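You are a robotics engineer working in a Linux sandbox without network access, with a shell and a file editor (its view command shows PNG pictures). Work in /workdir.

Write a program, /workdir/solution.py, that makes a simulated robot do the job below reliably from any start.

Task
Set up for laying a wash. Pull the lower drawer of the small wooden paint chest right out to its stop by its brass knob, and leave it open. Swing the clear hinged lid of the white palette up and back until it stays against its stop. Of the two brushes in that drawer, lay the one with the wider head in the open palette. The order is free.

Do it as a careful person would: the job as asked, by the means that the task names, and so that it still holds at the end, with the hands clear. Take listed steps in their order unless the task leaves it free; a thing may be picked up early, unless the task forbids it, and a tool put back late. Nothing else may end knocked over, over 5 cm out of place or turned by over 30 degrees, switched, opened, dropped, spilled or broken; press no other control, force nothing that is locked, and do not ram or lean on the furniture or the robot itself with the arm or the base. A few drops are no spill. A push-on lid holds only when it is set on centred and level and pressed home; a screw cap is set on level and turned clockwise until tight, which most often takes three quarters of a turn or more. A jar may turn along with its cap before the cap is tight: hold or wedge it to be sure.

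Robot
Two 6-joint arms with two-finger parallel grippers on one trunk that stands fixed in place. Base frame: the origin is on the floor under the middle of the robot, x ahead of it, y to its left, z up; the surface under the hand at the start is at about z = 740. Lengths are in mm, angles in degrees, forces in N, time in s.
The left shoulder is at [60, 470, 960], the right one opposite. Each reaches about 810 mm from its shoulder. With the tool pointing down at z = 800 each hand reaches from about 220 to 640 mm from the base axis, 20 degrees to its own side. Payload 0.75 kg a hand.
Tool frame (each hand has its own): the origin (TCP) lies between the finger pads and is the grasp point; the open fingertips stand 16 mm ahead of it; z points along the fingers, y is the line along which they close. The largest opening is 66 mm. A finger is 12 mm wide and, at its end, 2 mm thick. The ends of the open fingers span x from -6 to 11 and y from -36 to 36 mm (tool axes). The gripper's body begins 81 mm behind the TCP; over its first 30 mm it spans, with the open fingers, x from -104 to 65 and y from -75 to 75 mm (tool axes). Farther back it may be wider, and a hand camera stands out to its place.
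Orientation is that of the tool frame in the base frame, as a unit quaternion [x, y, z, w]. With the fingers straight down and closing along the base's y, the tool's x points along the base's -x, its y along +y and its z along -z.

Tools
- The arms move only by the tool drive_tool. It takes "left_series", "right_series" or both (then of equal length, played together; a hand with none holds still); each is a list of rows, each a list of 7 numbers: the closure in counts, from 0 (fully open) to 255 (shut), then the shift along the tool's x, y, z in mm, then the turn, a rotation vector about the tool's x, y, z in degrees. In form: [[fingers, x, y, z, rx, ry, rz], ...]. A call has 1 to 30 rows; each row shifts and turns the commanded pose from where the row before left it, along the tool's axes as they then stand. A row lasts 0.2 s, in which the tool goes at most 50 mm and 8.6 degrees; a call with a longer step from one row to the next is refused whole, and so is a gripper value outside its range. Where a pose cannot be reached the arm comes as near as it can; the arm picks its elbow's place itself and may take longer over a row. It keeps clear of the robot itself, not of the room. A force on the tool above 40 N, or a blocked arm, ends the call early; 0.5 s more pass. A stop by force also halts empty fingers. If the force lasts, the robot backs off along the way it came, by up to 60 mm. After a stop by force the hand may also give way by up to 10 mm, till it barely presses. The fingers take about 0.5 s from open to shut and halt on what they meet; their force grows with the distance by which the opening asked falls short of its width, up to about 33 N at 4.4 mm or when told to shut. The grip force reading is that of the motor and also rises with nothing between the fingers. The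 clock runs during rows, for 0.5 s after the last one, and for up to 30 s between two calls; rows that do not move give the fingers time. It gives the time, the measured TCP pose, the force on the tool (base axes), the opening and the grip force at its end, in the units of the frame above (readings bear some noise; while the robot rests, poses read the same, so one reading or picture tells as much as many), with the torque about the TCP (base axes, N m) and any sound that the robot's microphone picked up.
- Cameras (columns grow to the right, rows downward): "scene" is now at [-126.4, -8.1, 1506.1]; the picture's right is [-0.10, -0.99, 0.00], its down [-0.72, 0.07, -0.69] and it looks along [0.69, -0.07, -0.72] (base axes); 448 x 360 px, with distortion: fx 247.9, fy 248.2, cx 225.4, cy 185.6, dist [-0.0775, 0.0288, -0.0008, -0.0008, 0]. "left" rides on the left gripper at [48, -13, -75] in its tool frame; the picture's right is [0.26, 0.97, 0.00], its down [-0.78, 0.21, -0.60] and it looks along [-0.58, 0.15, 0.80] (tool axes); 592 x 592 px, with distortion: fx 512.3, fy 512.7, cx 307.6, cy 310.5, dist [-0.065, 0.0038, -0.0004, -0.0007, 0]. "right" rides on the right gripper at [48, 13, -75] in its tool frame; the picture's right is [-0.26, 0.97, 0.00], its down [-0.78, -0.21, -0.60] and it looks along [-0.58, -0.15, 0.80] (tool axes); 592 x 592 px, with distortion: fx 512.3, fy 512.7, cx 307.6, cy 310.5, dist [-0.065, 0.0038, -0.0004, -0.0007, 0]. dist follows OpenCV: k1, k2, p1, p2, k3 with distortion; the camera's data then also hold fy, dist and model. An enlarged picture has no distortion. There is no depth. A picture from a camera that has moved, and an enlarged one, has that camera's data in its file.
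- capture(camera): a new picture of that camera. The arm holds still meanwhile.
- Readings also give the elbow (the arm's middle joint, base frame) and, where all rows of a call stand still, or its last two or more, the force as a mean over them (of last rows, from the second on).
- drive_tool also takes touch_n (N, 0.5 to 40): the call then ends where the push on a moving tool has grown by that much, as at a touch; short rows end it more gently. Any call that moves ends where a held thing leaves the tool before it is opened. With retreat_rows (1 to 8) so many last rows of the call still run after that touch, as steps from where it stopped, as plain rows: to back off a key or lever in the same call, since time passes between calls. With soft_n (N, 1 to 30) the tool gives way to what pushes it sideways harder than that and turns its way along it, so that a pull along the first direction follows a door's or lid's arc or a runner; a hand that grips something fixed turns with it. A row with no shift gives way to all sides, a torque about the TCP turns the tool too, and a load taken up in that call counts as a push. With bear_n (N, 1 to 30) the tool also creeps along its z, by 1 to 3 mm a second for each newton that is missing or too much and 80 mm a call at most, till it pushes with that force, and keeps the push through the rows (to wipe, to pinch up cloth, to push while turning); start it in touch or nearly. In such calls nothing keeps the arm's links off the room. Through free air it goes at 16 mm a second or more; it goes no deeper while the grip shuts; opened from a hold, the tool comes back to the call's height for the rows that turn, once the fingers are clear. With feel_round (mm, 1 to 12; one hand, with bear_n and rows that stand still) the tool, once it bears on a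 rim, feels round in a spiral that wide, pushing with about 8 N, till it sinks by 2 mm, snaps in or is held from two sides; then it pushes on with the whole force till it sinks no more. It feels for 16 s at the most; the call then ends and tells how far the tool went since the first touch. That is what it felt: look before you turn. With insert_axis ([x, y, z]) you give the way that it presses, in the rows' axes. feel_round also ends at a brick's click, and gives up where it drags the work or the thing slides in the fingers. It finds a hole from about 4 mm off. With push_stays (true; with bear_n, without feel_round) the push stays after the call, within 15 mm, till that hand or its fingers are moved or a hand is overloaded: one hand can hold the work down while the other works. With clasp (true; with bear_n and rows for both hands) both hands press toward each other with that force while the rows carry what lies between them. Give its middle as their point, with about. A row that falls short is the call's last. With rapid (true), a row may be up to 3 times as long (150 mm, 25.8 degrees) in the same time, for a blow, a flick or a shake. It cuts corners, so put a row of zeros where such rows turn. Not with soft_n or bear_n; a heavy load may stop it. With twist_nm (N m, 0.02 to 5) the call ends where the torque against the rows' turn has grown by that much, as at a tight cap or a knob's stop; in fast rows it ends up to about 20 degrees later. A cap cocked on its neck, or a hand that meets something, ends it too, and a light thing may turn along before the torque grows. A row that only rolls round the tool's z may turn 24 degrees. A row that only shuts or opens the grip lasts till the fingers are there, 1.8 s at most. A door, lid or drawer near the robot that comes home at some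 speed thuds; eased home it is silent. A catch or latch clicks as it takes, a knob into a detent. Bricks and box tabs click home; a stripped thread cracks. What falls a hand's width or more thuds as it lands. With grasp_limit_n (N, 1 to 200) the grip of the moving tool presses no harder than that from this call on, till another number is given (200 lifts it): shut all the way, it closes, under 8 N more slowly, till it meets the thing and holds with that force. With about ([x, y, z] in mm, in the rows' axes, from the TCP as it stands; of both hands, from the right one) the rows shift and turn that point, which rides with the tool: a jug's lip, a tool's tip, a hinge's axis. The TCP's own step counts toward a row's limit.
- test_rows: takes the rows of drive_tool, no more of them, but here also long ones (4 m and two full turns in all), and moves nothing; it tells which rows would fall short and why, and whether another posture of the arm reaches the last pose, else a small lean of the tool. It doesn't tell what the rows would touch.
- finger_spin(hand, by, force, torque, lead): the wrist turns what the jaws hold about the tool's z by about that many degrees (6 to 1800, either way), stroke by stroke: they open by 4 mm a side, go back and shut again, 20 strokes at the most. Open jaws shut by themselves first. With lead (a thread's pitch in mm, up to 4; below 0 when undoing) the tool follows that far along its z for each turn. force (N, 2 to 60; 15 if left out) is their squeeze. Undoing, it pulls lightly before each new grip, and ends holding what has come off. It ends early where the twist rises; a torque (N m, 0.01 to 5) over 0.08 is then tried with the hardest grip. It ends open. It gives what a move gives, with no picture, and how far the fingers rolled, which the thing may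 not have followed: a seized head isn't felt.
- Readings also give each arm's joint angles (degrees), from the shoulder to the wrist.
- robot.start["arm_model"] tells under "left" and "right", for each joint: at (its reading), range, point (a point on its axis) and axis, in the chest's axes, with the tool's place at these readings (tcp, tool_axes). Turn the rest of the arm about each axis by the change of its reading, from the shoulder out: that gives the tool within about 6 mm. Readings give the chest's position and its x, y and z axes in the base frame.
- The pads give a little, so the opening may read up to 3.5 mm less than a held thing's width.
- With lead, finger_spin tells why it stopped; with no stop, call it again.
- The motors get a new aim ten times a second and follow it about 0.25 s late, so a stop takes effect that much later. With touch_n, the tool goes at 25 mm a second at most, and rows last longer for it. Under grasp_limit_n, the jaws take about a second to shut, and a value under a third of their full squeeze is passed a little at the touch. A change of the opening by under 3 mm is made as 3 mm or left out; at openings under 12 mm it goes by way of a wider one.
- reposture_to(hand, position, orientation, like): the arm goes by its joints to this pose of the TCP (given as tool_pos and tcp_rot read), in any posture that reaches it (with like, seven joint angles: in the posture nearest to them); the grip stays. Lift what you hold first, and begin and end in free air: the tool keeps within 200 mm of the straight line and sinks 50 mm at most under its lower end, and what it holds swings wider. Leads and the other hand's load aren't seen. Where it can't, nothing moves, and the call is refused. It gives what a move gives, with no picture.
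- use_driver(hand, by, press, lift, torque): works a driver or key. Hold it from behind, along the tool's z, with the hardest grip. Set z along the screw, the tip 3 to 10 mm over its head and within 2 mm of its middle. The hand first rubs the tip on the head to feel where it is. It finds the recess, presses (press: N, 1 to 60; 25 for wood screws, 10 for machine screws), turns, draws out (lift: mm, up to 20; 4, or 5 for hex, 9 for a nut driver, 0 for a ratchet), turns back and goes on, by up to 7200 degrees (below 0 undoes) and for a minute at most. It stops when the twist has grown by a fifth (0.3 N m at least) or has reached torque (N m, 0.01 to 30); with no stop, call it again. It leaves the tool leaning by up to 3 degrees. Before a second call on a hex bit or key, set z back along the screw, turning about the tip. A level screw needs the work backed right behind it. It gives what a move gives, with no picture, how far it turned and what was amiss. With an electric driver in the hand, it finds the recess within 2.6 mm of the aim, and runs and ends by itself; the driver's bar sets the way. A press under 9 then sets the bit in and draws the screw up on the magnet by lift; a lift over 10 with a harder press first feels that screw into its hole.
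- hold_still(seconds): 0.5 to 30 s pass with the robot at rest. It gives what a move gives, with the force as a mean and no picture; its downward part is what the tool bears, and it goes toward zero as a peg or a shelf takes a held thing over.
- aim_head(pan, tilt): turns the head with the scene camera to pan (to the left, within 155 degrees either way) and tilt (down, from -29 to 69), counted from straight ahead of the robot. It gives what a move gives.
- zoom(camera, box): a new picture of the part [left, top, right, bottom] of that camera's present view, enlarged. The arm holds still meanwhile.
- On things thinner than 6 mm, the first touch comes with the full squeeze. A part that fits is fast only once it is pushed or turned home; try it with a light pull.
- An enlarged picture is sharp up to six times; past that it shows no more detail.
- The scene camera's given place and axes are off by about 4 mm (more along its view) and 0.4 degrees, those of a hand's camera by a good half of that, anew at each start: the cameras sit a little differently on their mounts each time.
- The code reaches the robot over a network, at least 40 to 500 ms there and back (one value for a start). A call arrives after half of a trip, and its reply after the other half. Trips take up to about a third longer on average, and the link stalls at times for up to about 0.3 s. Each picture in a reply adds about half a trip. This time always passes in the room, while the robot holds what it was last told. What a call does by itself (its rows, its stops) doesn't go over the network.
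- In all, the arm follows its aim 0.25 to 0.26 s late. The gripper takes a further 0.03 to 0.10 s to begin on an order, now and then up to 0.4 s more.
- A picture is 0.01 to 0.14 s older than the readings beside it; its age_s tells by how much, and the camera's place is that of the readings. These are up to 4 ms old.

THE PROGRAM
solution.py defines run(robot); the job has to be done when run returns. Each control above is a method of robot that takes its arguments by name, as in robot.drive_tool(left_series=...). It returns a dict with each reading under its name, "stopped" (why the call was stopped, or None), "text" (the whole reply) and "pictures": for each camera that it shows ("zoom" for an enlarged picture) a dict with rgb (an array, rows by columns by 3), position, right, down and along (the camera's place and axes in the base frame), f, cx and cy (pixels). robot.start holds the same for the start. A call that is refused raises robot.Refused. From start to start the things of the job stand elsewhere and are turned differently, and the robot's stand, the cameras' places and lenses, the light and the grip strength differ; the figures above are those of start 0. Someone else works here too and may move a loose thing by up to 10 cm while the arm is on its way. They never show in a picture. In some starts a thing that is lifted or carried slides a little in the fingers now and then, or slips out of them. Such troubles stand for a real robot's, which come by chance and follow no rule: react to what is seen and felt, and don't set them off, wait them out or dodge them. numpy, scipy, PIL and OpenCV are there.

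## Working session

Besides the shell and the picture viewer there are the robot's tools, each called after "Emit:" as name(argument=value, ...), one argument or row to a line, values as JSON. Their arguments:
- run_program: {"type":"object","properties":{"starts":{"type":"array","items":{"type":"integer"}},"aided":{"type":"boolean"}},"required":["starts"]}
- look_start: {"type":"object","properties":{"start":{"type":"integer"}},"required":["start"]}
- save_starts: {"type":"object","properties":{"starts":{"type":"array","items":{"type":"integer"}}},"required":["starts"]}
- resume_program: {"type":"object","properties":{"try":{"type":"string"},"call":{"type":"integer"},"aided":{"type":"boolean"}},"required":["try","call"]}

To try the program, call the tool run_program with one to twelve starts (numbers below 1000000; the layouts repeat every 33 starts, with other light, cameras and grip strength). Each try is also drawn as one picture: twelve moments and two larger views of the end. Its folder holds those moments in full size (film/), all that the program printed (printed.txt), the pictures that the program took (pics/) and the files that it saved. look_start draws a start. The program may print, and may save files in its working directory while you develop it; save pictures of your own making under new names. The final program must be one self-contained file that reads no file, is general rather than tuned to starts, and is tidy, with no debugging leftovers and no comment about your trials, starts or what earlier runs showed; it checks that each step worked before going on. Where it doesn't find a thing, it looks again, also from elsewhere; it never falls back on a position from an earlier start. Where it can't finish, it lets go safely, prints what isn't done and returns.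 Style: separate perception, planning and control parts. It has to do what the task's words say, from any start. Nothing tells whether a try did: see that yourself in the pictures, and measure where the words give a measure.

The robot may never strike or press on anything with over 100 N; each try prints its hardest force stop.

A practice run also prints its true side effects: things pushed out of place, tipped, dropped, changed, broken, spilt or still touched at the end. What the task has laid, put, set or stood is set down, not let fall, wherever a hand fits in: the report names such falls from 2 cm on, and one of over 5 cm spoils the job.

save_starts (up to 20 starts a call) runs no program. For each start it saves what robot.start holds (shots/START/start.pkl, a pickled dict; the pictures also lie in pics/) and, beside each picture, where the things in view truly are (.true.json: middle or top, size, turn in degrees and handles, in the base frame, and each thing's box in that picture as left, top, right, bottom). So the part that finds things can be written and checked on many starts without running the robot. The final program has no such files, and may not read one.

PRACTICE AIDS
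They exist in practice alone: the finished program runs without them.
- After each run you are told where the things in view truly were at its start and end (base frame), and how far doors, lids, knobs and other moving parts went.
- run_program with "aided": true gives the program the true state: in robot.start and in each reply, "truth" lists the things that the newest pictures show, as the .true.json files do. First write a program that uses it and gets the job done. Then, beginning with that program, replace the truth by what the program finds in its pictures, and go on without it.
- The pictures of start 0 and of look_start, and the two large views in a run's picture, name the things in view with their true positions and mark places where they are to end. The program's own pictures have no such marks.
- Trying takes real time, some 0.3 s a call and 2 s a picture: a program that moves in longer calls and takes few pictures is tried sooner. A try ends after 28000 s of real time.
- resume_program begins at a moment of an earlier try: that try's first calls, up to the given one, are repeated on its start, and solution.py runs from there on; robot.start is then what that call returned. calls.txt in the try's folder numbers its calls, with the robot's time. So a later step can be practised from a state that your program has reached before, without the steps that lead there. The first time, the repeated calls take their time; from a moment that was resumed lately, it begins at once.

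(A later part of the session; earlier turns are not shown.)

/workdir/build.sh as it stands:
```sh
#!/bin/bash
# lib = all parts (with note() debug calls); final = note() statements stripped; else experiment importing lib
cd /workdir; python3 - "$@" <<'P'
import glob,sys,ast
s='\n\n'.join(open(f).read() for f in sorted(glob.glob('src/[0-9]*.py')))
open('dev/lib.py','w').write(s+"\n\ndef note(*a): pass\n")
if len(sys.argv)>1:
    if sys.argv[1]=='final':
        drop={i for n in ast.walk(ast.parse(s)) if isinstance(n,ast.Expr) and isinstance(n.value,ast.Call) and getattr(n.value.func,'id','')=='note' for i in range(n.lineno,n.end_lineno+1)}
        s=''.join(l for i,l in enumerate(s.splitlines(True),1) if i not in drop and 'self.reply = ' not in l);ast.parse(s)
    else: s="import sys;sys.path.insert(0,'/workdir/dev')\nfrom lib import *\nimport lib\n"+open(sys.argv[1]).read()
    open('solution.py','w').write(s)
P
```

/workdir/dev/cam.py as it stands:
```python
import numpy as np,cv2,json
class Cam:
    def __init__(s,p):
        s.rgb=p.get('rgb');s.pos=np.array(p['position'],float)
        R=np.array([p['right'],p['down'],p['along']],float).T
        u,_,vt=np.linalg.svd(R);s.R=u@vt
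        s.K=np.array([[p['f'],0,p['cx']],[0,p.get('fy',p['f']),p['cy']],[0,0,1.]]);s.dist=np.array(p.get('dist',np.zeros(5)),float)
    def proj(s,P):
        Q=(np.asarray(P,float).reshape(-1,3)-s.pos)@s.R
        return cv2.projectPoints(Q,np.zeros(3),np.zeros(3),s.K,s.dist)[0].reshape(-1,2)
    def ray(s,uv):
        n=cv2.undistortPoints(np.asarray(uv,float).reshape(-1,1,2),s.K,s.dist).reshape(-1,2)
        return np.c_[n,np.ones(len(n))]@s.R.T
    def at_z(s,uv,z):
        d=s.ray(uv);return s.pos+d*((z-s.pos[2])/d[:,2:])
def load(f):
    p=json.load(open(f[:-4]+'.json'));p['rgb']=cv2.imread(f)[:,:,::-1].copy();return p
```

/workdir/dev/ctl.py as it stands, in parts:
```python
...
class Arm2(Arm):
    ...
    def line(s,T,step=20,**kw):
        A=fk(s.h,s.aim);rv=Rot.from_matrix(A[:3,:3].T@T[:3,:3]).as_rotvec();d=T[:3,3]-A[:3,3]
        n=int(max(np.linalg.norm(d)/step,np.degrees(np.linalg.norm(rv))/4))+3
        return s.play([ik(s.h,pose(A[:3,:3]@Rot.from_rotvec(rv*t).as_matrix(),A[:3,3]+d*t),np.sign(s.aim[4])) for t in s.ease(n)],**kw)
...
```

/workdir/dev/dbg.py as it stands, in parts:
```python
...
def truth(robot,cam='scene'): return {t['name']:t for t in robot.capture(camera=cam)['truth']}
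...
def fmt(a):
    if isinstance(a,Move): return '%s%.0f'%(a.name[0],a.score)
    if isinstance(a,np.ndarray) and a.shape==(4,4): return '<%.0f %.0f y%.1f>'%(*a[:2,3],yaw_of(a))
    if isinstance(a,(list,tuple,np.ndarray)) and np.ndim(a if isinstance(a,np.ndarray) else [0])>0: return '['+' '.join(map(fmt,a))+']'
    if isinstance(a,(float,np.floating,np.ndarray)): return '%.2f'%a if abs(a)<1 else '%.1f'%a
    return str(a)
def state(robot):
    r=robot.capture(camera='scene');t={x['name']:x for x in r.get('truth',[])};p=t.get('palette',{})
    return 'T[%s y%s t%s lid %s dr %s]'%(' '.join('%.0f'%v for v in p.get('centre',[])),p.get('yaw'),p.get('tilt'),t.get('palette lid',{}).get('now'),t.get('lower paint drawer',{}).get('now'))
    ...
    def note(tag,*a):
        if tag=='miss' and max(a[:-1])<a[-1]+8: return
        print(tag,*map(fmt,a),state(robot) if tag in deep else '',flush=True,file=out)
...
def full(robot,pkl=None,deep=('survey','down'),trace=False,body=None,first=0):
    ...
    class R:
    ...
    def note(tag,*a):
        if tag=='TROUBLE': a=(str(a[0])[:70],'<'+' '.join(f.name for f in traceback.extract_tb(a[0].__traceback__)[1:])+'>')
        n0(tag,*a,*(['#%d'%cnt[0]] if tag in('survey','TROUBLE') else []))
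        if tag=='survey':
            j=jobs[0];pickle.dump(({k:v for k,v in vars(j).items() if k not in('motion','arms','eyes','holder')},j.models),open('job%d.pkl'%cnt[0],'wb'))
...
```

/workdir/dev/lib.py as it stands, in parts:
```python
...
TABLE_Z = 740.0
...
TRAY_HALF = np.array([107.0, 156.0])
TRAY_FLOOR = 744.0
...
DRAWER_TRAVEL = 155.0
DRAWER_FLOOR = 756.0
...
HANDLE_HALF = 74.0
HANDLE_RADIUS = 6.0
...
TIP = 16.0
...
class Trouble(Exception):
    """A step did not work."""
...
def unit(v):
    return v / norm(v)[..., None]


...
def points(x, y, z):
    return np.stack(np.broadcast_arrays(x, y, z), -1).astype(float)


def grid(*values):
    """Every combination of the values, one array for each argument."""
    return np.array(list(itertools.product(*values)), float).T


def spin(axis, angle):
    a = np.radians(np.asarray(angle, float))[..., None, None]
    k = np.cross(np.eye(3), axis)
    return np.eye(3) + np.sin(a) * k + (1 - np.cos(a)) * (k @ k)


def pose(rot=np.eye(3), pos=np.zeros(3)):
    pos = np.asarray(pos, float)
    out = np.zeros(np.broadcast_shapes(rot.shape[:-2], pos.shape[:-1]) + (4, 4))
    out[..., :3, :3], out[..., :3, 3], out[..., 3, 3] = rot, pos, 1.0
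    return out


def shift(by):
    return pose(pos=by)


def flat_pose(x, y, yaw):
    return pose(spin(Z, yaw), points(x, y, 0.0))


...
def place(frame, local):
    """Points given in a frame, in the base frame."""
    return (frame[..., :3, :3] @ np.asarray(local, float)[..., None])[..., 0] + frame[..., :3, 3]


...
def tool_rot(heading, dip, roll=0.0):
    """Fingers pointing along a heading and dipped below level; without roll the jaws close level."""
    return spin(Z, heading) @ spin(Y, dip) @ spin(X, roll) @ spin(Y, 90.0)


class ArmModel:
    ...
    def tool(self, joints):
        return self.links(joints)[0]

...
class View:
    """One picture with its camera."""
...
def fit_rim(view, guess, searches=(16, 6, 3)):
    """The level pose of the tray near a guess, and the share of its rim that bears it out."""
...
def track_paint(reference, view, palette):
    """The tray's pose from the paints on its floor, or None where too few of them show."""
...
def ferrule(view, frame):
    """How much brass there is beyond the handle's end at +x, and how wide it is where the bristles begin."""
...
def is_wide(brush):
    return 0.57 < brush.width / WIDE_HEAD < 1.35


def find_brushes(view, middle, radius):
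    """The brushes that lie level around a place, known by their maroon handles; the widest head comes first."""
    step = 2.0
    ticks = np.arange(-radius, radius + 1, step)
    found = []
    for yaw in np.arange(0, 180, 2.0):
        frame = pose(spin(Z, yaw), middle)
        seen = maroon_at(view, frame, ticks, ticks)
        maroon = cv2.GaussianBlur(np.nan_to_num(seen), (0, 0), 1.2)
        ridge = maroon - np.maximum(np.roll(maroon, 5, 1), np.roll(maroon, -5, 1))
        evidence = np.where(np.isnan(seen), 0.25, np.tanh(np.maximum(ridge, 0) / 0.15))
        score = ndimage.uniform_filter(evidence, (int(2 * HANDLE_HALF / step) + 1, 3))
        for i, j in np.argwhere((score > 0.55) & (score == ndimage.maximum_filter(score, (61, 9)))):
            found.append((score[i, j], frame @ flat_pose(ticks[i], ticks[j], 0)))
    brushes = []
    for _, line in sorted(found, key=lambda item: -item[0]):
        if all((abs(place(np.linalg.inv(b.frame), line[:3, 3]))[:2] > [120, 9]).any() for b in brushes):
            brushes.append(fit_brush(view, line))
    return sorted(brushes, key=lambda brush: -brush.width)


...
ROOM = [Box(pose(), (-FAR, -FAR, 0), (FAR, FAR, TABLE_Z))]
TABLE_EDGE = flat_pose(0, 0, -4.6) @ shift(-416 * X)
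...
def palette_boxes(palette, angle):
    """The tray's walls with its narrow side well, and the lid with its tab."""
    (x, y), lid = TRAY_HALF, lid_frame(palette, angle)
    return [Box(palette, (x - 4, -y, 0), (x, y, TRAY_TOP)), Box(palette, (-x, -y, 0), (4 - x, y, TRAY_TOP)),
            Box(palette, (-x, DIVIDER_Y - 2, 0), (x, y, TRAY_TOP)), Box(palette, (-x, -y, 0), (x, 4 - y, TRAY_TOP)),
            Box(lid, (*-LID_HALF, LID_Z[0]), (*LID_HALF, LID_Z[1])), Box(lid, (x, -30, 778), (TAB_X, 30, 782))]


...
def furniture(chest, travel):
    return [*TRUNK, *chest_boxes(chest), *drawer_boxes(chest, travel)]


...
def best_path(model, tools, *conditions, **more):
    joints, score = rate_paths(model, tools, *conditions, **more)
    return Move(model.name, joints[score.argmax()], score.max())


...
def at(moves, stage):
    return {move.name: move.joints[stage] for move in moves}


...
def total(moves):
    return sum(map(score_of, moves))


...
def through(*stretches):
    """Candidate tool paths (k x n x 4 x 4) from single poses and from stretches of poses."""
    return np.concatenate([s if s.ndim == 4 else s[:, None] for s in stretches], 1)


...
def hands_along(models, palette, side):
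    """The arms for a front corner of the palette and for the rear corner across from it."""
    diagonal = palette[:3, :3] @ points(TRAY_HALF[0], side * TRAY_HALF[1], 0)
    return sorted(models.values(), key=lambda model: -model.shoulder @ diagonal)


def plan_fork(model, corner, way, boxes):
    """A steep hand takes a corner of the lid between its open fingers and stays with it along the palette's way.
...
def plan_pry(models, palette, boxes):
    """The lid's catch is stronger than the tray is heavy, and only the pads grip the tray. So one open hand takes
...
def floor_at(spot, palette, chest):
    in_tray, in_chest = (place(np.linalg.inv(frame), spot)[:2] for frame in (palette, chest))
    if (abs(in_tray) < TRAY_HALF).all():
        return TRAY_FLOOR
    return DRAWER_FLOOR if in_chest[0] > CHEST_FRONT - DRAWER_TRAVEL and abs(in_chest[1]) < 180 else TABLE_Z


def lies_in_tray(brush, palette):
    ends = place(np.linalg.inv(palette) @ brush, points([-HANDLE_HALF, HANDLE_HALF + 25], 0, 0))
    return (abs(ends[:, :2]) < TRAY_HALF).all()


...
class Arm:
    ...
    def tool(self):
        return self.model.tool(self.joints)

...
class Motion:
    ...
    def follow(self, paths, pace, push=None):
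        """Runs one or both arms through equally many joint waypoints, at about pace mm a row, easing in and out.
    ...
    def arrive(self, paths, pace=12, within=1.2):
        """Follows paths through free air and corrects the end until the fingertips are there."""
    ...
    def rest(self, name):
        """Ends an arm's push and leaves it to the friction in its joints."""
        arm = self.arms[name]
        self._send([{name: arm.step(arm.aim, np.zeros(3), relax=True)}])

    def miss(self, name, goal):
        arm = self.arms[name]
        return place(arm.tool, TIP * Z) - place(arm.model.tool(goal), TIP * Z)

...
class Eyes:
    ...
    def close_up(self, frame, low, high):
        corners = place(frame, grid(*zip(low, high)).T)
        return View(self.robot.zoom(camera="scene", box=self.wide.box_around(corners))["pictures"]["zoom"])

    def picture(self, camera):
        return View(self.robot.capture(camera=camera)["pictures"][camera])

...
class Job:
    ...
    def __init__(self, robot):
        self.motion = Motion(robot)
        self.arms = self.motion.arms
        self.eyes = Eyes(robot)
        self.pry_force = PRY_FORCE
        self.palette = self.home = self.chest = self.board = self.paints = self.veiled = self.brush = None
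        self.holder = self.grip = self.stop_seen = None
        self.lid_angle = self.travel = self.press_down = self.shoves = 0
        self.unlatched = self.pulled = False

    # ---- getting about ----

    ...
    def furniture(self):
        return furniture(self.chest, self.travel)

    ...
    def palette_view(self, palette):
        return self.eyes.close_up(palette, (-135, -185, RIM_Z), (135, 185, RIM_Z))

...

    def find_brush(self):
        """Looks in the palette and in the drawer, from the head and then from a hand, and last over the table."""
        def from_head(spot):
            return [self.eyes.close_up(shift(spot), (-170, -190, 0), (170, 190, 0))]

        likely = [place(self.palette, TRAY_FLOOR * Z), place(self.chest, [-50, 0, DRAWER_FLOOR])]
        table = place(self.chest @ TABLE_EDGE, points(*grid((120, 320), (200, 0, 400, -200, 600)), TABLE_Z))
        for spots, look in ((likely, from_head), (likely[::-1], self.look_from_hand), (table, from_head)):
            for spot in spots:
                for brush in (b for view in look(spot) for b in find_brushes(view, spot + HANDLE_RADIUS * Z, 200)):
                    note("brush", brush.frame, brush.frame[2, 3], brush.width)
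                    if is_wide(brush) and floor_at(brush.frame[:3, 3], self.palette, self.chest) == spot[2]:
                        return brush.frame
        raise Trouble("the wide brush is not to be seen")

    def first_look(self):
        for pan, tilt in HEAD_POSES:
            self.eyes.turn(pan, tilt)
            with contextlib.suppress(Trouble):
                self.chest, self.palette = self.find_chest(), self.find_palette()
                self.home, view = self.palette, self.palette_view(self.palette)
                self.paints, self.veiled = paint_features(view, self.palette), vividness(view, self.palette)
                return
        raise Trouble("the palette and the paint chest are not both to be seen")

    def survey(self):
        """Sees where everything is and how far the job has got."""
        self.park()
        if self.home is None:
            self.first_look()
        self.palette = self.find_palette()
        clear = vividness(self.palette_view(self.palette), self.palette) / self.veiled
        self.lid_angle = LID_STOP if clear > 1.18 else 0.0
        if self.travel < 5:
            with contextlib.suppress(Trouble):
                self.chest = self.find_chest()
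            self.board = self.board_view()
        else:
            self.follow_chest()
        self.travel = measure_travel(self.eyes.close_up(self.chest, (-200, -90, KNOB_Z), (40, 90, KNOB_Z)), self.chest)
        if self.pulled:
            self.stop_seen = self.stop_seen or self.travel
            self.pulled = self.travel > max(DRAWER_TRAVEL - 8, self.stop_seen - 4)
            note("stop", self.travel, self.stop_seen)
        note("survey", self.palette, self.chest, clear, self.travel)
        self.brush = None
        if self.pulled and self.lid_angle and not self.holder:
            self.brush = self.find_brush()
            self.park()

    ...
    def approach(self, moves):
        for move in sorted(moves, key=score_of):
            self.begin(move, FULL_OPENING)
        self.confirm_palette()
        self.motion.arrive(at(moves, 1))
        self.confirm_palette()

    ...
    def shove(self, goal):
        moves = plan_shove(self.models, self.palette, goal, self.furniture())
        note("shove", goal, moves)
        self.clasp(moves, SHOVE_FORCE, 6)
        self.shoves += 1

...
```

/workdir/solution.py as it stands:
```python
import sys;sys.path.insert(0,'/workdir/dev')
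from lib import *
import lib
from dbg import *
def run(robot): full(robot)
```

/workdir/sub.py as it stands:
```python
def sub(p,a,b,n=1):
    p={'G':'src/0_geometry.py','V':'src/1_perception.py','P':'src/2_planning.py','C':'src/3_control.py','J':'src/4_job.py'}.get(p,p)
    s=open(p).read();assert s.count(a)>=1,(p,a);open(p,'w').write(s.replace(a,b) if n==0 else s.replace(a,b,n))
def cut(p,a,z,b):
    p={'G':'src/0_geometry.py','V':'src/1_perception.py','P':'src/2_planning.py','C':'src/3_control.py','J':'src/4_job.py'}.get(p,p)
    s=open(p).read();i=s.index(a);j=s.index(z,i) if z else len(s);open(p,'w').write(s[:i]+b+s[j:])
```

View /workdir/v/a.png

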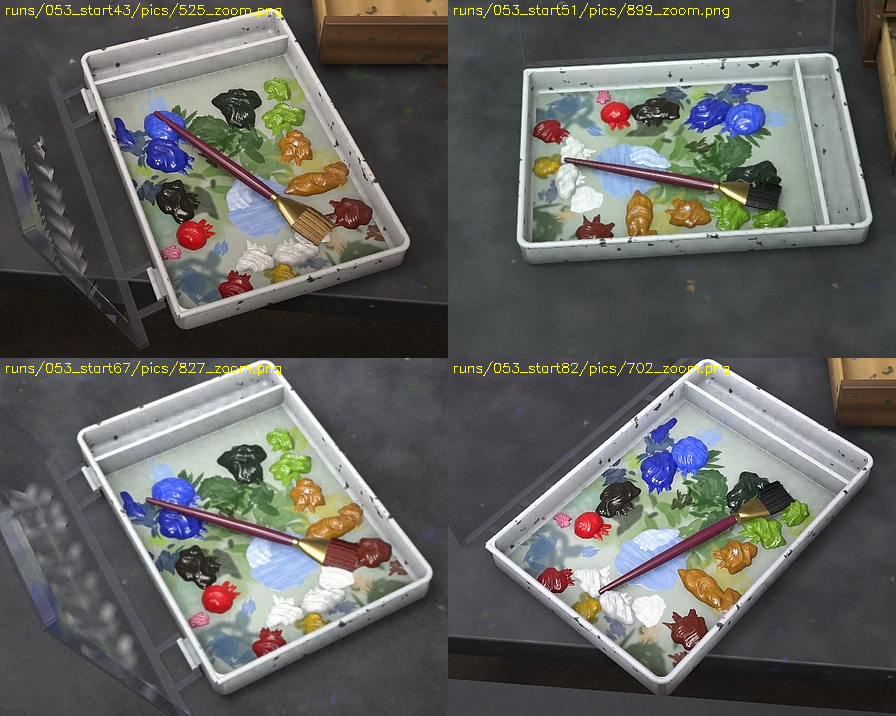

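```bash
cd /workdir; python3 - <<'E'
from sub import *
cut('J','    def find_brush(self):','    def first_look','''    def wide_brush(self, brushes, floor):
        """Tells the wide brush among those seen on one floor, or None. Until it has been taken up, it has to be
        seen beside the narrow one; after that, a brush in the tray is the one, though paint blurs its ferrule."""
        if self.narrow is not None:
            brushes = [b for b in brushes if not same_line(self.narrow, b.frame)]
            return next((b.frame for b in brushes if floor == TRAY_FLOOR or is_wide(b)), None)
        if len(brushes) > 1 and is_wide(brushes[0]) and brushes[0].width > 1.25 * brushes[1].width:
            self.beside = brushes[1].frame
            return brushes[0].frame
        return None

    def find_brush(self):
        """Looks in the drawer and in the palette, from the head and then from a hand, and last over the table."""
        def from_head(spot):
            return [self.eyes.close_up(shift(spot), (-170, -190, 0), (170, 190, 0))]

        likely = [place(self.chest, [-50, 0, DRAWER_FLOOR]), place(self.palette, TRAY_FLOOR * Z)]
        table = place(self.chest @ TABLE_EDGE, points(*grid((120, 320), (200, 0, 400, -200, 600)), TABLE_Z))
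        for spots, look in ((likely, from_head), (likely, self.look_from_hand), (table, from_head)):
            for spot in spots:
                for view in look(spot):
                    brushes = [brush for brush in find_brushes(view, spot + HANDLE_RADIUS * Z, 200)
                               if floor_at(brush.frame[:3, 3], self.palette, self.chest) == spot[2]]
                    note("brush", spot[2], *[[b.frame, b.width] for b in brushes])
                    wide = self.wide_brush(brushes, spot[2])
                    if wide is not None:
                        return wide
        raise Trouble("the wide brush is not to be seen")

''')
E
cd dev; cat > t_b3.py <<'E'
from dbg import *
from cam import load
import glob,re,os
from multiprocessing import Pool
def one(a):
    d,(J,fs)=a;o=d[-11:]
    f=fs[0];n=int(f[-12:-9]);g=f[:-12]+'%03d_zoom.png'%(n+1)
    v=View(load(g));o+=' DR '+' '.join('(%s w%.0f)'%(fmt(np.linalg.inv(J['chest'])@b.frame),b.width) for b in find_brushes(v,place(J['chest'],[-50,0,762]),200))
    o+=' E%d'%len([b for b in find_brushes(View(load(f)),place(J['palette'],750*Z),200) if floor_at(b.frame[:3,3],J['palette'],J['chest'])==744])
    o+=' F '+' '.join('w%.0f %d'%(b.width,lies_in_tray(b.frame,J['palette'])) for b in find_brushes(View(load(fs[-1])),place(J['palette'],750*Z),200) if floor_at(b.frame[:3,3],J['palette'],J['chest'])==744)
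    return o
if __name__=='__main__':
    for o in Pool(2).map(one,pickle.load(open('pairs.pkl','rb')).items()): print(o)
E
OMP_NUM_THREADS=1 python3 t_b3.py
```

```text
multiprocessing.pool.RemoteTraceback: 
"""
Traceback (most recent call last):
  File "/workdir/dev/t_b3.py", line 8, in one
    v=View(load(g));o+=' DR '+' '.join('(%s w%.0f)'%(fmt(np.linalg.inv(J['chest'])@b.frame),b.width) for b in find_brushes(v,place(J['chest'],[-50,0,762]),200))
           ~~~~^^^
  File "/workdir/dev/cam.py", line 17, in load
    p=json.load(open(f[:-4]+'.json'));p['rgb']=cv2.imread(f)[:,:,::-1].copy();return p
                ~~~~^^^^^^^^^^^^^^^^
FileNotFoundError: [Errno 2] No such file or directory: '/workdir/runs/046_start17/pics/156_zoom.json'
"""

The above exception was the direct cause of the following exception:

Traceback (most recent call last):
  File "/workdir/dev/t_b3.py", line 13, in <module>
    for o in Pool(2).map(one,pickle.load(open('pairs.pkl','rb')).items()): print(o)
             ~~~~~~~~~~~^^^^^^^^^^^^^^^^^^^^^^^^^^^^^^^^^^^^^^^^^^^^^^^^^
FileNotFoundError: [Errno 2] No such file or directory: '/workdir/runs/046_start17/pics/156_zoom.json'
```

```bash
cd /workdir/dev; sed -i "s/^    v=View(load(g));o+=/    if not os.path.exists(g): return o\n    v=View(load(g));o+=/" t_b3.py; OMP_NUM_THREADS=1 python3 t_b3.py
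```

```text
046_start11 DR (<-61 28 y-88.3> w21) (<-13 19 y-88.3> w14) E0 F w19 1
046_start13 DR (<-66 30 y-90.5> w26) (<-17 21 y-88.5> w12) E0 F w25 1
046_start17
/046_start3 DR (<-65 30 y-88.5> w26) (<-17 21 y-88.5> w13) E0 F w21 1
/046_start4 DR (<-63 30 y-88.6> w21) (<-16 19 y-88.6> w13) E0 F w6 1
/046_start7 DR (<-61 28 y-88.3> w21) (<-13 19 y-88.3> w13) E0 F w10 1
048_start17 DR (<-65 30 y-88.8> w24) (<-16 21 y-88.8> w13) E0 F w2 1
048_start18 DR (<-63 28 y-91.0> w31) (<-16 19 y-89.0> w14) E0 F w25 1
048_start19 DR (<-63 30 y-88.3> w24) (<-15 19 y-88.3> w13) E0 F w21 1
048_start20 DR (<-60 30 y-90.1> w24) (<-13 19 y-88.1> w14) E0 F w25 1
048_start21 DR (<-63 30 y-91.0> w27) (<-14 19 y-89.0> w12) E0 F w37 1
048_start23 DR (<-64 30 y-90.2> w26) (<-17 19 y-88.2> w12) E0 F w19 1
048_start24 DR (<-62 28 y-90.4> w24) (<-15 19 y-88.4> w13) E0 F w24 1
048_start25 DR (<-65 32 y-88.7> w21) (<-16 21 y-88.7> w14) E0 F w18 1
048_start26 DR (<-63 30 y-88.8> w23) (<-14 19 y-88.8> w14) E0 F w0 1
048_start27 DR (<-62 28 y-90.2> w29) (<-15 21 y-88.2> w11) E0 F w24 1
/050_start0 DR (<-66 30 y-90.7> w24) (<-16 21 y-88.7> w14) E0 F w25 1
050_start21 DR (<-65 30 y-88.8> w26) (<-16 19 y-88.8> w13) E0 F w18 1
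050_start22 DR (<-63 28 y-88.7> w22) (<-14 17 y-88.7> w15) E0 F w23 1
050_start23 DR (<-64 28 y-90.2> w26) (<-17 19 y-88.2> w13) E0 F w22 1
050_start26 DR (<-61 30 y-88.8> w22) (<-14 19 y-88.8> w14) E0 F w6 1
050_start28 DR (<-61 28 y-88.5> w22) (<-12 19 y-88.5> w13) E0 F w28 1
050_start29 DR (<-65 28 y-88.6> w24) (<-16 19 y-88.6> w15) E0 F w22 1
050_start31 DR (<-62 30 y-90.2> w21) (<-15 19 y-88.2> w13) E0 F w33 1
050_start32 DR (<-61 28 y-88.6> w22) (<-13 18 y-86.6> w12) E0 F w30 1
/050_start9 DR (<-66 28 y-90.4> w27) (<-16 17 y-88.4> w10) E0 F w24 1
052_start35 DR (<-63 30 y-88.9> w21) (<-14 19 y-88.9> w13) E0 F w22 1
053_start33 DR (<-60 28 y-89.5> w21) (<-13 18 y-87.5> w16) E0 F w32 1
053_start41 DR (<-65 30 y-89.0> w24) (<-16 19 y-89.0> w13) E0 F w40 1
053_start42 DR (<-61 26 y-88.5> w25) (<-14 19 y-88.5> w14) E0 F w27 1
053_start43 DR (<-38 -33 y-92.7> w25) (<-16 21 y-88.7> w12) E0 F w0 1
053_start47 DR (<-62 28 y-90.3> w29) (<-15 19 y-88.3> w12) E0 F w15 1
053_start48 DR (<-62 28 y-89.0> w23) (<-15 18 y-87.0> w12) E0 F w23 1
053_start51 DR (<-62 28 y-90.7> w30) (<-14 19 y-88.7> w12) E0 F w0 1
053_start67 DR (<-64 30 y-90.3> w27) (<-17 21 y-88.3> w12) E0 F w0 0
053_start82 DR (<-63 30 y-89.0> w22) (<-15 20 y-87.0> w11) E0 F w0 1
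```

```bash
cd /workdir; python3 - <<'E'
from sub import *
cut('J','    def wide_brush(self','    def find_brush','''    def wide_brush(self, brushes, floor):
        """The wide one of the brushes on one floor, or None. Among the paints a ferrule cannot be measured,
        but no other brush than the one that was picked up can have got there."""
        if floor == DRAWER_FLOOR and len(brushes) > 1 and not self.narrow:
            self.narrow = brushes[1:]
        for brush in brushes:
            if (self.grip is not None if floor == TRAY_FLOOR else is_wide(brush)) and is_new(brush.frame, self.narrow):
                return brush.frame
        return None

''')
sub('J','''        self.unlatched = self.pulled = False
''','''        self.unlatched = self.pulled = False
        self.narrow = []
''')
sub('J','max(DRAWER_TRAVEL - 8, self.stop_seen - 4)','max(DRAWER_TRAVEL - 15, self.stop_seen - 4)')
sub('V','''        if all((abs(place(np.linalg.inv(b.frame), line[:3, 3]))[:2] > [120, 9]).any() for b in brushes):
''','''        if is_new(line, brushes):
''')
sub('V','''def find_brushes(view''','''def is_new(frame, brushes):
    """Whether a handle here is another than those of these brushes."""
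    return all((abs(place(np.linalg.inv(brush.frame), frame[:3, 3]))[:2] > [120, 12]).any() for brush in brushes)


def find_brushes(view''')
sub('P','points([-HANDLE_HALF, HANDLE_HALF + 25], 0, 0))','points([-50, 50], 0, 0))')
E
cat > dev/e_pry.py <<'E'
from dbg import *
def run(robot):
    def body(j,note):
        moves=plan_pry(j.models,j.palette,j.furniture());note('pry',moves)
        a=j.arms[moves[0].name];inv=np.linalg.inv(j.palette)
        side=np.sign(place(inv,a.model.tool(moves[0].joints[2])[:3,3])[1])
        def squeeze(stage,force):
            paths=at(moves,stage)
            f,r=(j.arms[n].model.tool(np.atleast_2d(p)[-1]) for n,p in paths.items());ac=unit((r-f)[:3,3]*[1,1,0])
            j.motion.follow(paths,4,dict(zip(paths,force*np.array([ac-0.12*Z,-ac]))))
            T=inv@a.tool
            note('S',stage,force,'pad',place(T,[0,-side*33,16]),'lift',place(T,[-6,side*33,16]),'rear',inv[:3,:3]@j.motion.miss(moves[1].name,moves[1].joints[2]),'w',a.width,state(robot))
            v=j.eyes.close_up(j.palette,(70,side*156-50,750),(150,side*156+50,800));h=j.eyes.picture(a.name)
            ims.append(np.vstack([cv2.resize(v.rgb,(300,240)),cv2.resize(h.rgb[100:500,50:550],(300,240))]))
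        ims=[]
        j.approach(moves);squeeze(2,2.4);j.motion.rest(moves[1].name)
        for s in (2,3,4,5): squeeze(s,18)
        cv2.imwrite('m.png',np.hstack(ims)[...,::-1])
    full(robot,'053_start63/job123.pkl',body=body)
E
./build.sh dev/e_pry.py
```

```text
(no output)
```

Emit:
resume_program(
  try="runs/053_start63",
  call=123,
  aided=true,
)

```text
start 63: the program crashed; ended at 351 s after 1 calls; force stops 0; side effects: lower drawer was not taken as far as it goes; picture: runs/054_start63/film.png
truly, at the start (base frame, mm): lower paint drawer middle [784.0, -241.0, 769.0], slid to 0.0 (shut 0.0, open 155.0); palette lid middle [411.0, 72.0, 784.0], turned to -0.0 degrees (shut 0.0, open 109.0); palette middle [408.0, 72.0, 756.0], turned 3.0 degrees
truly, at the end (base frame, mm): lower paint drawer middle [784.0, -241.0, 769.0], slid to 0.0 (shut 0.0, open 155.0); palette lid middle [407.0, 72.0, 784.0], turned to -0.0 degrees (shut 0.0, open 109.0); palette middle [404.0, 72.0, 756.0], turned 15.0 degrees
truly, parts that move: lower paint drawer slides from 0 (shut) to 155 (open) mm: 0 at the start, 0 to 0 on the way, 0 at the end; palette lid turns from 0 (shut) to 109 (open) degrees: -0 at the start, -0 to -0 on the way, -0 at the end; upper paint drawer slides from 0 (shut) to 155 (open) mm: 0 at the start, 0 to 0 on the way, 0 at the end
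Traceback (most recent call last):
  File "solution.py", line 22, in run
    full(robot,'053_start63/job123.pkl',body=body)
    ~~~~^^^^^^^^^^^^^^^^^^^^^^^^^^^^^^^^^^^^^^^^^^
  File "/workdir/dev/dbg.py", line 65, in full
    if body: body(Job(R()),note)
                  ~~~^^^^^
  File "/workdir/dev/dbg.py", line 43, in i2
    d,ms=pickle.load(open('/workdir/runs/'+pkl,'rb'));vars(self).update(d)
                     ~~~~^^^^^^^^^^^^^^^^^^^^^^^^^^^
FileNotFoundError: [Errno 2] No such file or directory: '/workdir/runs/053_start63/job123.pkl'
```

```bash
cd /workdir; ls runs/053_start63/*.pkl | head -4; sed -i 's/job123/job124/' dev/e_pry.py; ./build.sh dev/e_pry.py
```

```text
runs/053_start63/job124.pkl
runs/053_start63/job154.pkl
runs/053_start63/job17.pkl
runs/053_start63/job183.pkl
```

Emit:
resume_program(
  try="runs/053_start63",
  call=123,
  aided=true,
)

```text
start 63: the program ran to its end; ended at 412 s after 32 calls; force stops 0; side effects: palette is still touched; palette lid is still touched; lower drawer was not taken as far as it goes; picture: runs/055_start63/film.png
truly, at the start (base frame, mm): lower paint drawer middle [784.0, -241.0, 769.0], slid to 0.0 (shut 0.0, open 155.0); palette lid middle [411.0, 72.0, 784.0], turned to -0.0 degrees (shut 0.0, open 109.0); palette middle [408.0, 72.0, 756.0], turned 3.0 degrees
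truly, at the end (base frame, mm): lower paint drawer middle [784.0, -241.0, 769.0], slid to 0.0 (shut 0.0, open 155.0); palette lid middle [401.0, 72.0, 791.0], turned to 0.0 degrees (shut 0.0, open 109.0); palette middle [400.0, 72.0, 763.0], turned 16.0 degrees; sponge middle [780.0, 370.0, 756.0]
truly, parts that move: lower paint drawer slides from 0 (shut) to 155 (open) mm: 0 at the start, 0 to 0 on the way, 0 at the end; palette lid turns from 0 (shut) to 109 (open) degrees: -0 at the start, -0 to 0.1 on the way, 0 at the end; upper paint drawer slides from 0 (shut) to 155 (open) mm: 0 at the start, 0 to 0 on the way, 0 at the end
```

```bash
cd /workdir; cat runs/055_start63/notes.txt
```

```text
pry [l19 r23] 
confirm 0.93 0.10 0.58 
confirm 0.82 0.25 0.37 
S 2 2.4 pad [84.1 154.8 749.9] lift [104.5 93.4 764.2] rear [2.3 2.0 1.9] w 66.0 T[404 70 756 y15.0 t0 lid -0.0 dr 0.0] 
S 2 18 pad [81.2 153.6 750.3] lift [101.4 92.0 764.1] rear [3.3 2.6 2.5] w 66.0 T[401 69 757 y15.0 t0 lid -0.0 dr 0.0] 
S 3 18 pad [78.1 156.4 748.3] lift [99.0 96.2 766.6] rear [4.2 3.1 3.1] w 66.0 T[400 70 757 y15.0 t0 lid 0.1 dr 0.0] 
S 4 18 pad [76.8 158.6 748.1] lift [97.9 100.8 772.6] rear [5.2 3.4 3.7] w 66.0 T[399 71 760 y16.0 t1 lid 0.1 dr 0.0] 
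S 5 18 pad [76.9 158.5 747.2] lift [97.8 104.3 779.2] rear [5.7 3.1 4.1] w 66.0 T[400 72 763 y16.0 t3 lid 0.0 dr 0.0] 
```

View /workdir/runs/055_start63/m.png

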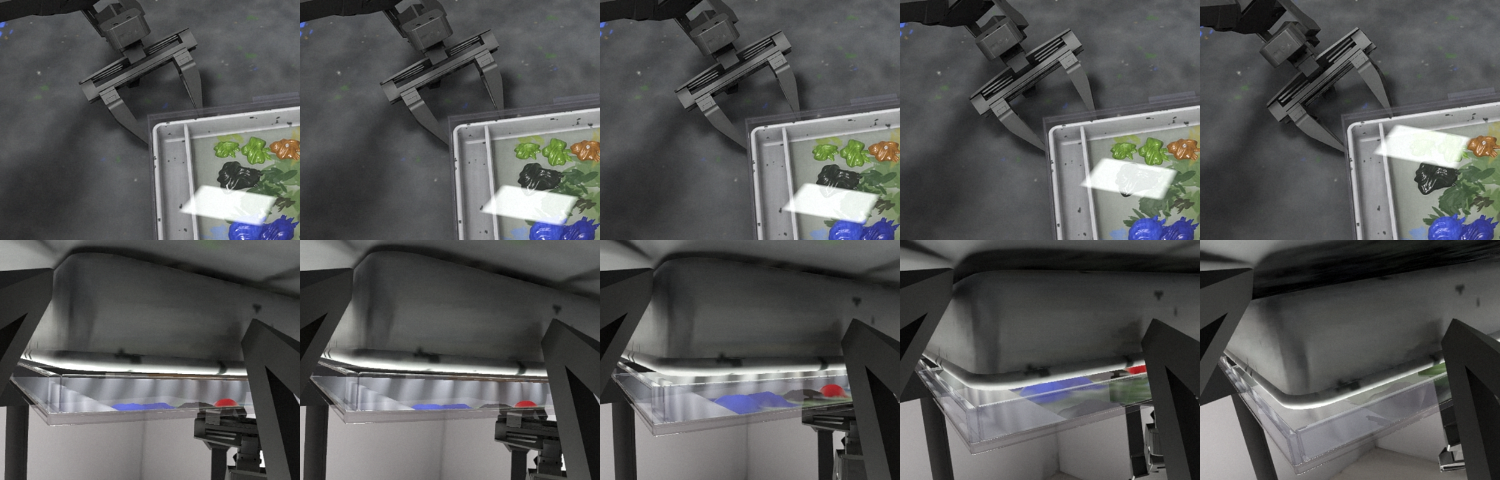

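```bash
cd /workdir
cat > dev/e_pry.py <<'E'
from dbg import *
import json
def pry_var(j,toe,z,dip,r0,r1):
    palette=j.palette;boxes=j.furniture();models=j.models
    dips,rolls=np.array([float(dip)]),np.linspace(r0,r1,5)
    work=[*ROOM,*palette_boxes(palette,0)];options=[]
    for side in (1,-1):
        front,rear=hands_along(models,palette,side)
        rot=spin(X,-side*rolls)@tool_rot(180+side*toe,dips[:,None])
        pad,lifter=points(0,-side*33,TIP),points(-6,side*33,TIP)
        spot=points(TRAY_HALF[0]-1-(rot[:,:1]@(lifter-pad))[...,0],side*TRAY_HALF[1],z)
        on=pose(rot,spot)@shift(-pad)
        off,above=shift([15,15*side,2]),shift([28,28*side,70])
        tools=through(above@on[:,0],off@on[:,0],on,off@on[:,-1],above@on[:,-1])
        options.append([best_path(front,palette@tools,66,boxes,work,(dips-48)*2),plan_fork(rear,-np.array([1,side]),np.array([palette]*len(rolls)),boxes)])
    return max(options,key=total)
def run(robot):
    cfg=json.load(open('/workdir/dev/e_pry.json'))
    def body(j,note):
      for k,(toe,z,dip,r0,r1,F) in enumerate(cfg['v']):
        if k:
            v=j.palette_view(j.palette);j.palette=fit_rim(v,track_paint(j.paints,v,j.palette),(6,3))[0]
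        moves=pry_var(j,toe,z,dip,r0,r1);note('pry',toe,z,dip,r0,r1,F,moves)
        if total(moves)==-np.inf: continue
        a=j.arms[moves[0].name];inv=np.linalg.inv(j.palette)
        side=np.sign(place(inv,a.model.tool(moves[0].joints[2])[:3,3])[1])
        def squeeze(stage,force,say=True):
            paths=at(moves,stage)
            f,r=(j.arms[n].model.tool(np.atleast_2d(p)[-1]) for n,p in paths.items());ac=unit((r-f)[:3,3]*[1,1,0])
            j.motion.follow(paths,4,dict(zip(paths,force*np.array([ac-0.12*Z,-ac]))))
            if not say: return
            T=inv@a.tool;t=truth(robot);R=j.motion.reply
            note(' ',stage,np.round(place(T,[0,-side*33,16])).astype(int),np.round(place(T,[-6,side*33,16])).astype(int),'a%.0f'%np.degrees(np.arccos(abs(T[1,1]))),'tz%.2f'%(a.tool[:3,2]@R[a.name+'_torque']),*[np.round(inv[:3,:3]@R[m.name+'_contact_force']).astype(int) for m in moves],t['palette']['centre'][2],t['palette lid']['now'])
            j.palette_view(j.palette)
            return t
        if k: j.motion.arrive(at(moves,1),6)
        else: j.approach(moves)
        squeeze(2,2.4,0);j.motion.rest(moves[1].name)
        for s in (2,3,4,5,6):
            t=squeeze(s,F)
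            if t['palette lid']['now']>1: return
            if t['palette']['centre'][2]>759: break
        squeeze(2,2,0);j.motion.arrive(at(moves,1),6,within=5)
    full(robot,cfg['pkl'],body=body)
E
echo '{"pkl":"053_start63/job124.pkl","v":[[21,752,42,9,31,16],[21,757,42,4,26,16],[14,752,42,9,31,16],[14,757,42,4,26,16],[21,755,34,6,24,16],[27,757,42,4,22,16]]}' > dev/e_pry.json; ./build.sh dev/e_pry.py
```

```text
(no output)
```

Emit:
resume_program(
  try="runs/053_start63",
  call=123,
  aided=true,
)

```text
start 63: the program crashed; ended at 472 s after 52 calls; force stops 1, the hardest at 48 N; side effects: lower drawer was not taken as far as it goes; picture: runs/056_start63/film.png
truly, at the start (base frame, mm): lower paint drawer middle [784.0, -241.0, 769.0], slid to 0.0 (shut 0.0, open 155.0); palette lid middle [411.0, 72.0, 784.0], turned to -0.0 degrees (shut 0.0, open 109.0); palette middle [408.0, 72.0, 756.0], turned 3.0 degrees
truly, at the end (base frame, mm): lower paint drawer middle [784.0, -241.0, 769.0], slid to 0.0 (shut 0.0, open 155.0); palette lid middle [401.0, 67.0, 784.0], turned to -0.0 degrees (shut 0.0, open 109.0); palette middle [398.0, 67.0, 756.0], turned 14.0 degrees; sponge middle [780.0, 370.0, 756.0]; pencil middle [690.0, 640.0, 744.0], turned -172.0 degrees; paint rag middle [957.0, 183.0, 742.0], its own corners [[1052.0, 304.0, 741.0], [836.0, 272.0, 741.0], [866.0, 61.0, 741.0], [1075.0, 86.0, 741.0]], 99% lying open; eraser middle [840.0, 610.0, 746.0], turned -110.0 degrees
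truly, parts that move: lower paint drawer slides from 0 (shut) to 155 (open) mm: 0 at the start, 0 to 0 on the way, 0 at the end; palette lid turns from 0 (shut) to 109 (open) degrees: -0 at the start, -0 to 0.1 on the way, -0 at the end; upper paint drawer slides from 0 (shut) to 155 (open) mm: 0 at the start, 0 to 0 on the way, 0 at the end
Traceback (most recent call last):
  File "solution.py", line 47, in run
    full(robot,cfg['pkl'],body=body)
    ~~~~^^^^^^^^^^^^^^^^^^^^^^^^^^^^
  File "/workdir/dev/dbg.py", line 65, in full
    if body: body(Job(R()),note)
             ~~~~^^^^^^^^^^^^^^^
  File "solution.py", line 39, in body
    if k: j.motion.arrive(at(moves,1),6)
          ~~~~~~~~~~~~~~~^^^^^^^^^^^^^^^
  File "/workdir/dev/lib.py", line 1240, in arrive
    self.follow(paths, pace)
    ~~~~~~~~~~~^^^^^^^^^^^^^
  File "/workdir/dev/lib.py", line 1230, in follow
    self._send(steps)
    ~~~~~~~~~~^^^^^^^
  File "/workdir/dev/lib.py", line 1210, in _send
    raise (Slip if "left the tool" in why else Overload if "force" in why else Trouble)(why)
lib.Overload: stopped in row 11 (left hand): the force on the tool passed its limit at 48 N (the readings are from after the stop); the commanded pose is now the measured one
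```

```bash
cd /workdir; cat runs/056_start63/notes.txt
```

```text
pry 21 752 42 9 31 16 [l19 r23] 
confirm 0.94 0.05 0.44 
confirm 0.82 0.25 0.41 
  2 [81 153 750] [101 91 763] a23 tz-0.10 [13 9 -6] [-16 -19 -3] 757.0 -0.00 
  3 [79 155 748] [100 95 765] a24 tz-0.49 [23 2 -10] [-9 -13 -1] 757.0 0.00 
  4 [77 156 747] [98 97 768] a26 tz-1.06 [17 5 -9] [-7 -12 0] 759.0 0.10 
  5 [77 158 747] [98 101 774] a30 tz-0.87 [4 14 5] [-6 -12 -2] 761.0 0.10 
pry 21 757 42 4 26 16 [l26 r23] 
  2 [81 155 755] [101 92 763] a21 tz-0.07 [10 9 -7] [-9 -12 -1] 757.0 -0.00 
  3 [79 157 752] [100 95 764] a22 tz-0.51 [28 -1 -11] [-9 -11 -1] 757.0 0.00 
  4 [76 158 750] [97 97 766] a24 tz-0.85 [24 2 -11] [-12 -14 -1] 757.0 0.10 
  5 [77 159 750] [97 100 771] a27 tz-0.86 [16 8 -9] [-9 -13 0] 760.0 0.10 
pry 14 752 42 9 31 16 [l-inf r23] 
pry 14 757 42 4 26 16 [l-inf r23] 
pry 21 755 34 6 24 16 [l-inf r23] 
pry 27 757 42 4 22 16 [l26 r23] 
```

```bash
cd /workdir
echo '{"pkl":"053_start63/job124.pkl","v":[[21,757,42,4,34,27]]}' > dev/e_pry.json
```

```text
(no output)
```

Emit:
resume_program(
  try="runs/053_start63",
  call=123,
  aided=true,
)

```text
start 63: the program crashed; ended at 394 s after 14 calls; force stops 1, the hardest at 40 N; side effects: palette is still touched; palette lid is still touched; lower drawer was not taken as far as it goes; picture: runs/057_start63/film.png
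truly, at the start (base frame, mm): lower paint drawer middle [784.0, -241.0, 769.0], slid to 0.0 (shut 0.0, open 155.0); palette lid middle [411.0, 72.0, 784.0], turned to -0.0 degrees (shut 0.0, open 109.0); palette middle [408.0, 72.0, 756.0], turned 3.0 degrees
truly, at the end (base frame, mm): lower paint drawer middle [784.0, -241.0, 769.0], slid to 0.0 (shut 0.0, open 155.0); palette lid middle [404.0, 70.0, 784.0], turned to -0.0 degrees (shut 0.0, open 109.0); palette middle [401.0, 69.0, 756.0], turned 15.0 degrees; sponge middle [780.0, 370.0, 756.0]
truly, parts that move: lower paint drawer slides from 0 (shut) to 155 (open) mm: 0 at the start, 0 to 0 on the way, 0 at the end; palette lid turns from 0 (shut) to 109 (open) degrees: -0 at the start, -0 to -0 on the way, -0 at the end; upper paint drawer slides from 0 (shut) to 155 (open) mm: 0 at the start, 0 to 0 on the way, 0 at the end
Traceback (most recent call last):
  File "solution.py", line 47, in run
    full(robot,cfg['pkl'],body=body)
    ~~~~^^^^^^^^^^^^^^^^^^^^^^^^^^^^
  File "/workdir/dev/dbg.py", line 65, in full
    if body: body(Job(R()),note)
             ~~~~^^^^^^^^^^^^^^^
  File "solution.py", line 43, in body
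    t=squeeze(s,F)
  File "solution.py", line 33, in squeeze
    j.motion.follow(paths,4,dict(zip(paths,force*np.array([ac-0.12*Z,-ac]))))
    ~~~~~~~~~~~~~~~^^^^^^^^^^^^^^^^^^^^^^^^^^^^^^^^^^^^^^^^^^^^^^^^^^^^^^^^^^
  File "/workdir/dev/lib.py", line 1230, in follow
    self._send(steps)
    ~~~~~~~~~~^^^^^^^
  File "/workdir/dev/lib.py", line 1210, in _send
    raise (Slip if "left the tool" in why else Overload if "force" in why else Trouble)(why)
lib.Overload: stopped in row 13 (left hand): the force on the tool passed its limit at 40 N (the readings are from after the stop); the commanded pose is now the measured one
```

```bash
cd /workdir; cat runs/057_start63/notes.txt
```

```text
pry 21 757 42 4 34 27 [l21 r23] 
confirm 0.92 0.09 0.57 
confirm 0.88 0.20 0.35 
```

```bash
cd /workdir; python3 - <<'E'
from sub import *
sub('dev/e_pry.py',"        for s in (2,3,4,5,6):","        for f in cfg.get('pre',()): squeeze(2,f)\n        for s in (2,3,4,5,6):")
sub('dev/e_pry.py',"    full(robot,cfg['pkl'],body=body)","    try: full(robot,cfg['pkl'],body=body)\n    except Trouble as e: print(str(e)[:90])")
sub('dev/e_pry.py',"        a=j.arms[moves[0].name];","        note('q',*[np.round(m.joints[2]).astype(int) for m in moves])\n        a=j.arms[moves[0].name];")
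E
./build.sh dev/e_pry.py; echo '{"pkl":"053_start63/job124.pkl","pre":[12,16,20,23,25],"v":[[21,757,42,4,34,27]]}' > dev/e_pry.json
```

```text
(no output)
```

Emit:
resume_program(
  try="runs/053_start63",
  call=123,
  aided=true,
)

```text
start 63: the program ran to its end; ended at 414 s after 32 calls; force stops 1, the hardest at 40 N; side effects: palette is still touched; palette lid is still touched; lower drawer was not taken as far as it goes; picture: runs/058_start63/film.png
truly, at the start (base frame, mm): lower paint drawer middle [784.0, -241.0, 769.0], slid to 0.0 (shut 0.0, open 155.0); palette lid middle [411.0, 72.0, 784.0], turned to -0.0 degrees (shut 0.0, open 109.0); palette middle [408.0, 72.0, 756.0], turned 3.0 degrees
truly, at the end (base frame, mm): lower paint drawer middle [784.0, -241.0, 769.0], slid to 0.0 (shut 0.0, open 155.0); palette lid middle [403.0, 75.0, 785.0], turned to 0.0 degrees (shut 0.0, open 109.0); palette middle [400.0, 74.0, 757.0], turned 16.0 degrees; sponge middle [780.0, 370.0, 756.0]
truly, parts that move: lower paint drawer slides from 0 (shut) to 155 (open) mm: 0 at the start, 0 to 0 on the way, 0 at the end; palette lid turns from 0 (shut) to 109 (open) degrees: -0 at the start, -0 to -0 on the way, 0 at the end; upper paint drawer slides from 0 (shut) to 155 (open) mm: 0 at the start, 0 to 0 on the way, 0 at the end
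stopped in row 17 (left hand): the force on the tool passed its limit at 40 N (the reading
```

```bash
cd /workdir; cat runs/058_start63/notes.txt
```

```text
pry 21 757 42 4 34 27 [l21 r23] 
q [16 61 59 37 91 -138] [50 33 100 6 37 -9] 
confirm 0.94 0.06 0.42 
confirm 0.82 0.21 0.35 
  2 [81 156 757] [101 93 765] a21 tz0.05 [-2 13 -5] [-9 -12 0] 757.0 0.00 
  2 [82 156 756] [101 93 764] a21 tz-0.06 [25 2 -8] [-9 -12 0] 757.0 0.00 
  2 [82 156 756] [101 94 764] a21 tz-0.03 [22 9 -8] [-10 -16 0] 757.0 -0.00 
  2 [82 157 756] [101 94 764] a21 tz-0.03 [22 14 -6] [-17 -22 0] 757.0 -0.00 
  2 [82 157 757] [102 94 765] a21 tz-0.00 [4 25 -4] [-15 -20 1] 757.0 -0.00 
  2 [83 157 757] [102 95 765] a21 tz0.06 [25 15 -6] [-15 -21 1] 757.0 -0.00 
```

```bash
cd /workdir
python3 - <<'E'
from sub import *
sub('dev/e_pry.py',"      for k,(toe","      if 'to' in cfg: j.shove(flat_pose(*cfg['to']));j.survey()\n      for k,(toe")
E
./build.sh dev/e_pry.py; echo '{"pkl":"053_start63/job124.pkl","to":[388,90,42],"v":[[21,757,42,4,34,28]]}' > dev/e_pry.json
```

```text
(no output)
```

Emit:
resume_program(
  try="runs/053_start63",
  call=123,
  aided=true,
)

```text
start 63: the program ran to its end; ended at 516 s after 59 calls; force stops 0; side effects: palette was pushed out of place; lower drawer was not taken as far as it goes; picture: runs/059_start63/film.png
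truly, at the start (base frame, mm): lower paint drawer middle [784.0, -241.0, 769.0], slid to 0.0 (shut 0.0, open 155.0); palette lid middle [411.0, 72.0, 784.0], turned to -0.0 degrees (shut 0.0, open 109.0); palette middle [408.0, 72.0, 756.0], turned 3.0 degrees
truly, at the end (base frame, mm): lower paint drawer middle [784.0, -241.0, 769.0], slid to 0.0 (shut 0.0, open 155.0); palette lid middle [396.0, 85.0, 784.0], turned to -0.0 degrees (shut 0.0, open 109.0); palette middle [393.0, 83.0, 756.0], turned 42.0 degrees; upper paint drawer middle [784.0, -241.0, 835.0], slid to 0.0 (shut 0.0, open 155.0); sponge middle [780.0, 370.0, 756.0]; test board middle [805.0, -237.0, 890.0], turned -175.0 degrees; paint chest middle [817.0, -238.0, 814.0], turned -175.0 degrees
truly, parts that move: lower paint drawer slides from 0 (shut) to 155 (open) mm: 0 at the start, 0 to 0 on the way, 0 at the end; palette lid turns from 0 (shut) to 109 (open) degrees: -0 at the start, -0 to 0.1 on the way, -0 at the end; upper paint drawer slides from 0 (shut) to 155 (open) mm: 0 at the start, 0 to 0 on the way, 0 at the end
```

```bash
cd /workdir; grep -v '^confirm\|^share\|^travel' runs/059_start63/notes.txt; ls runs/059_start63/*.pkl; tail -2 runs/059_start63/calls.txt
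```

```text
shove <388 90 y42.0> [l22 r22] 
survey <386 87 y41.8> <658 -245 y4.1> 1.1 0.00 #31 T[396 84 756 y42.0 t0 lid -0.0 dr 0.0]
pry 21 757 42 4 34 28 [l23 r23] 
q [12 39 109 -125 -64 33] [40 40 89 27 39 -62] 
  2 [83 155 756] [102 92 764] a21 tz-0.27 [8 27 7] [-22 -22 -2] 757.0 0.00 
  3 [76 160 755] [96 98 767] a22 tz-0.88 [14 12 -6] [-8 -22 -1] 758.0 0.10 
  4 [73 162 754] [94 102 773] a25 tz-1.16 [13 17 4] [-8 -22 0] 761.0 0.10 
runs/059_start63/job32.pkl
181 512.8 s drive_tool
182 515.4 s drive_tool
```

```bash
cd /workdir
echo '{"pkl":"059_start63/job32.pkl","v":[[21,752,42,9,34,28],[25,752,38,9,31,28],[21,750,36,12,34,28],[15,751,38,12,34,28]]}' > dev/e_pry.json;  sed -n '153,158p' runs/059_start63/calls.txt
```

```text
153 439.0 s zoom
154 439.7 s zoom
155 440.1 s zoom
156 440.4 s capture
157 444.5 s drive_tool
158 448.2 s drive_tool
```

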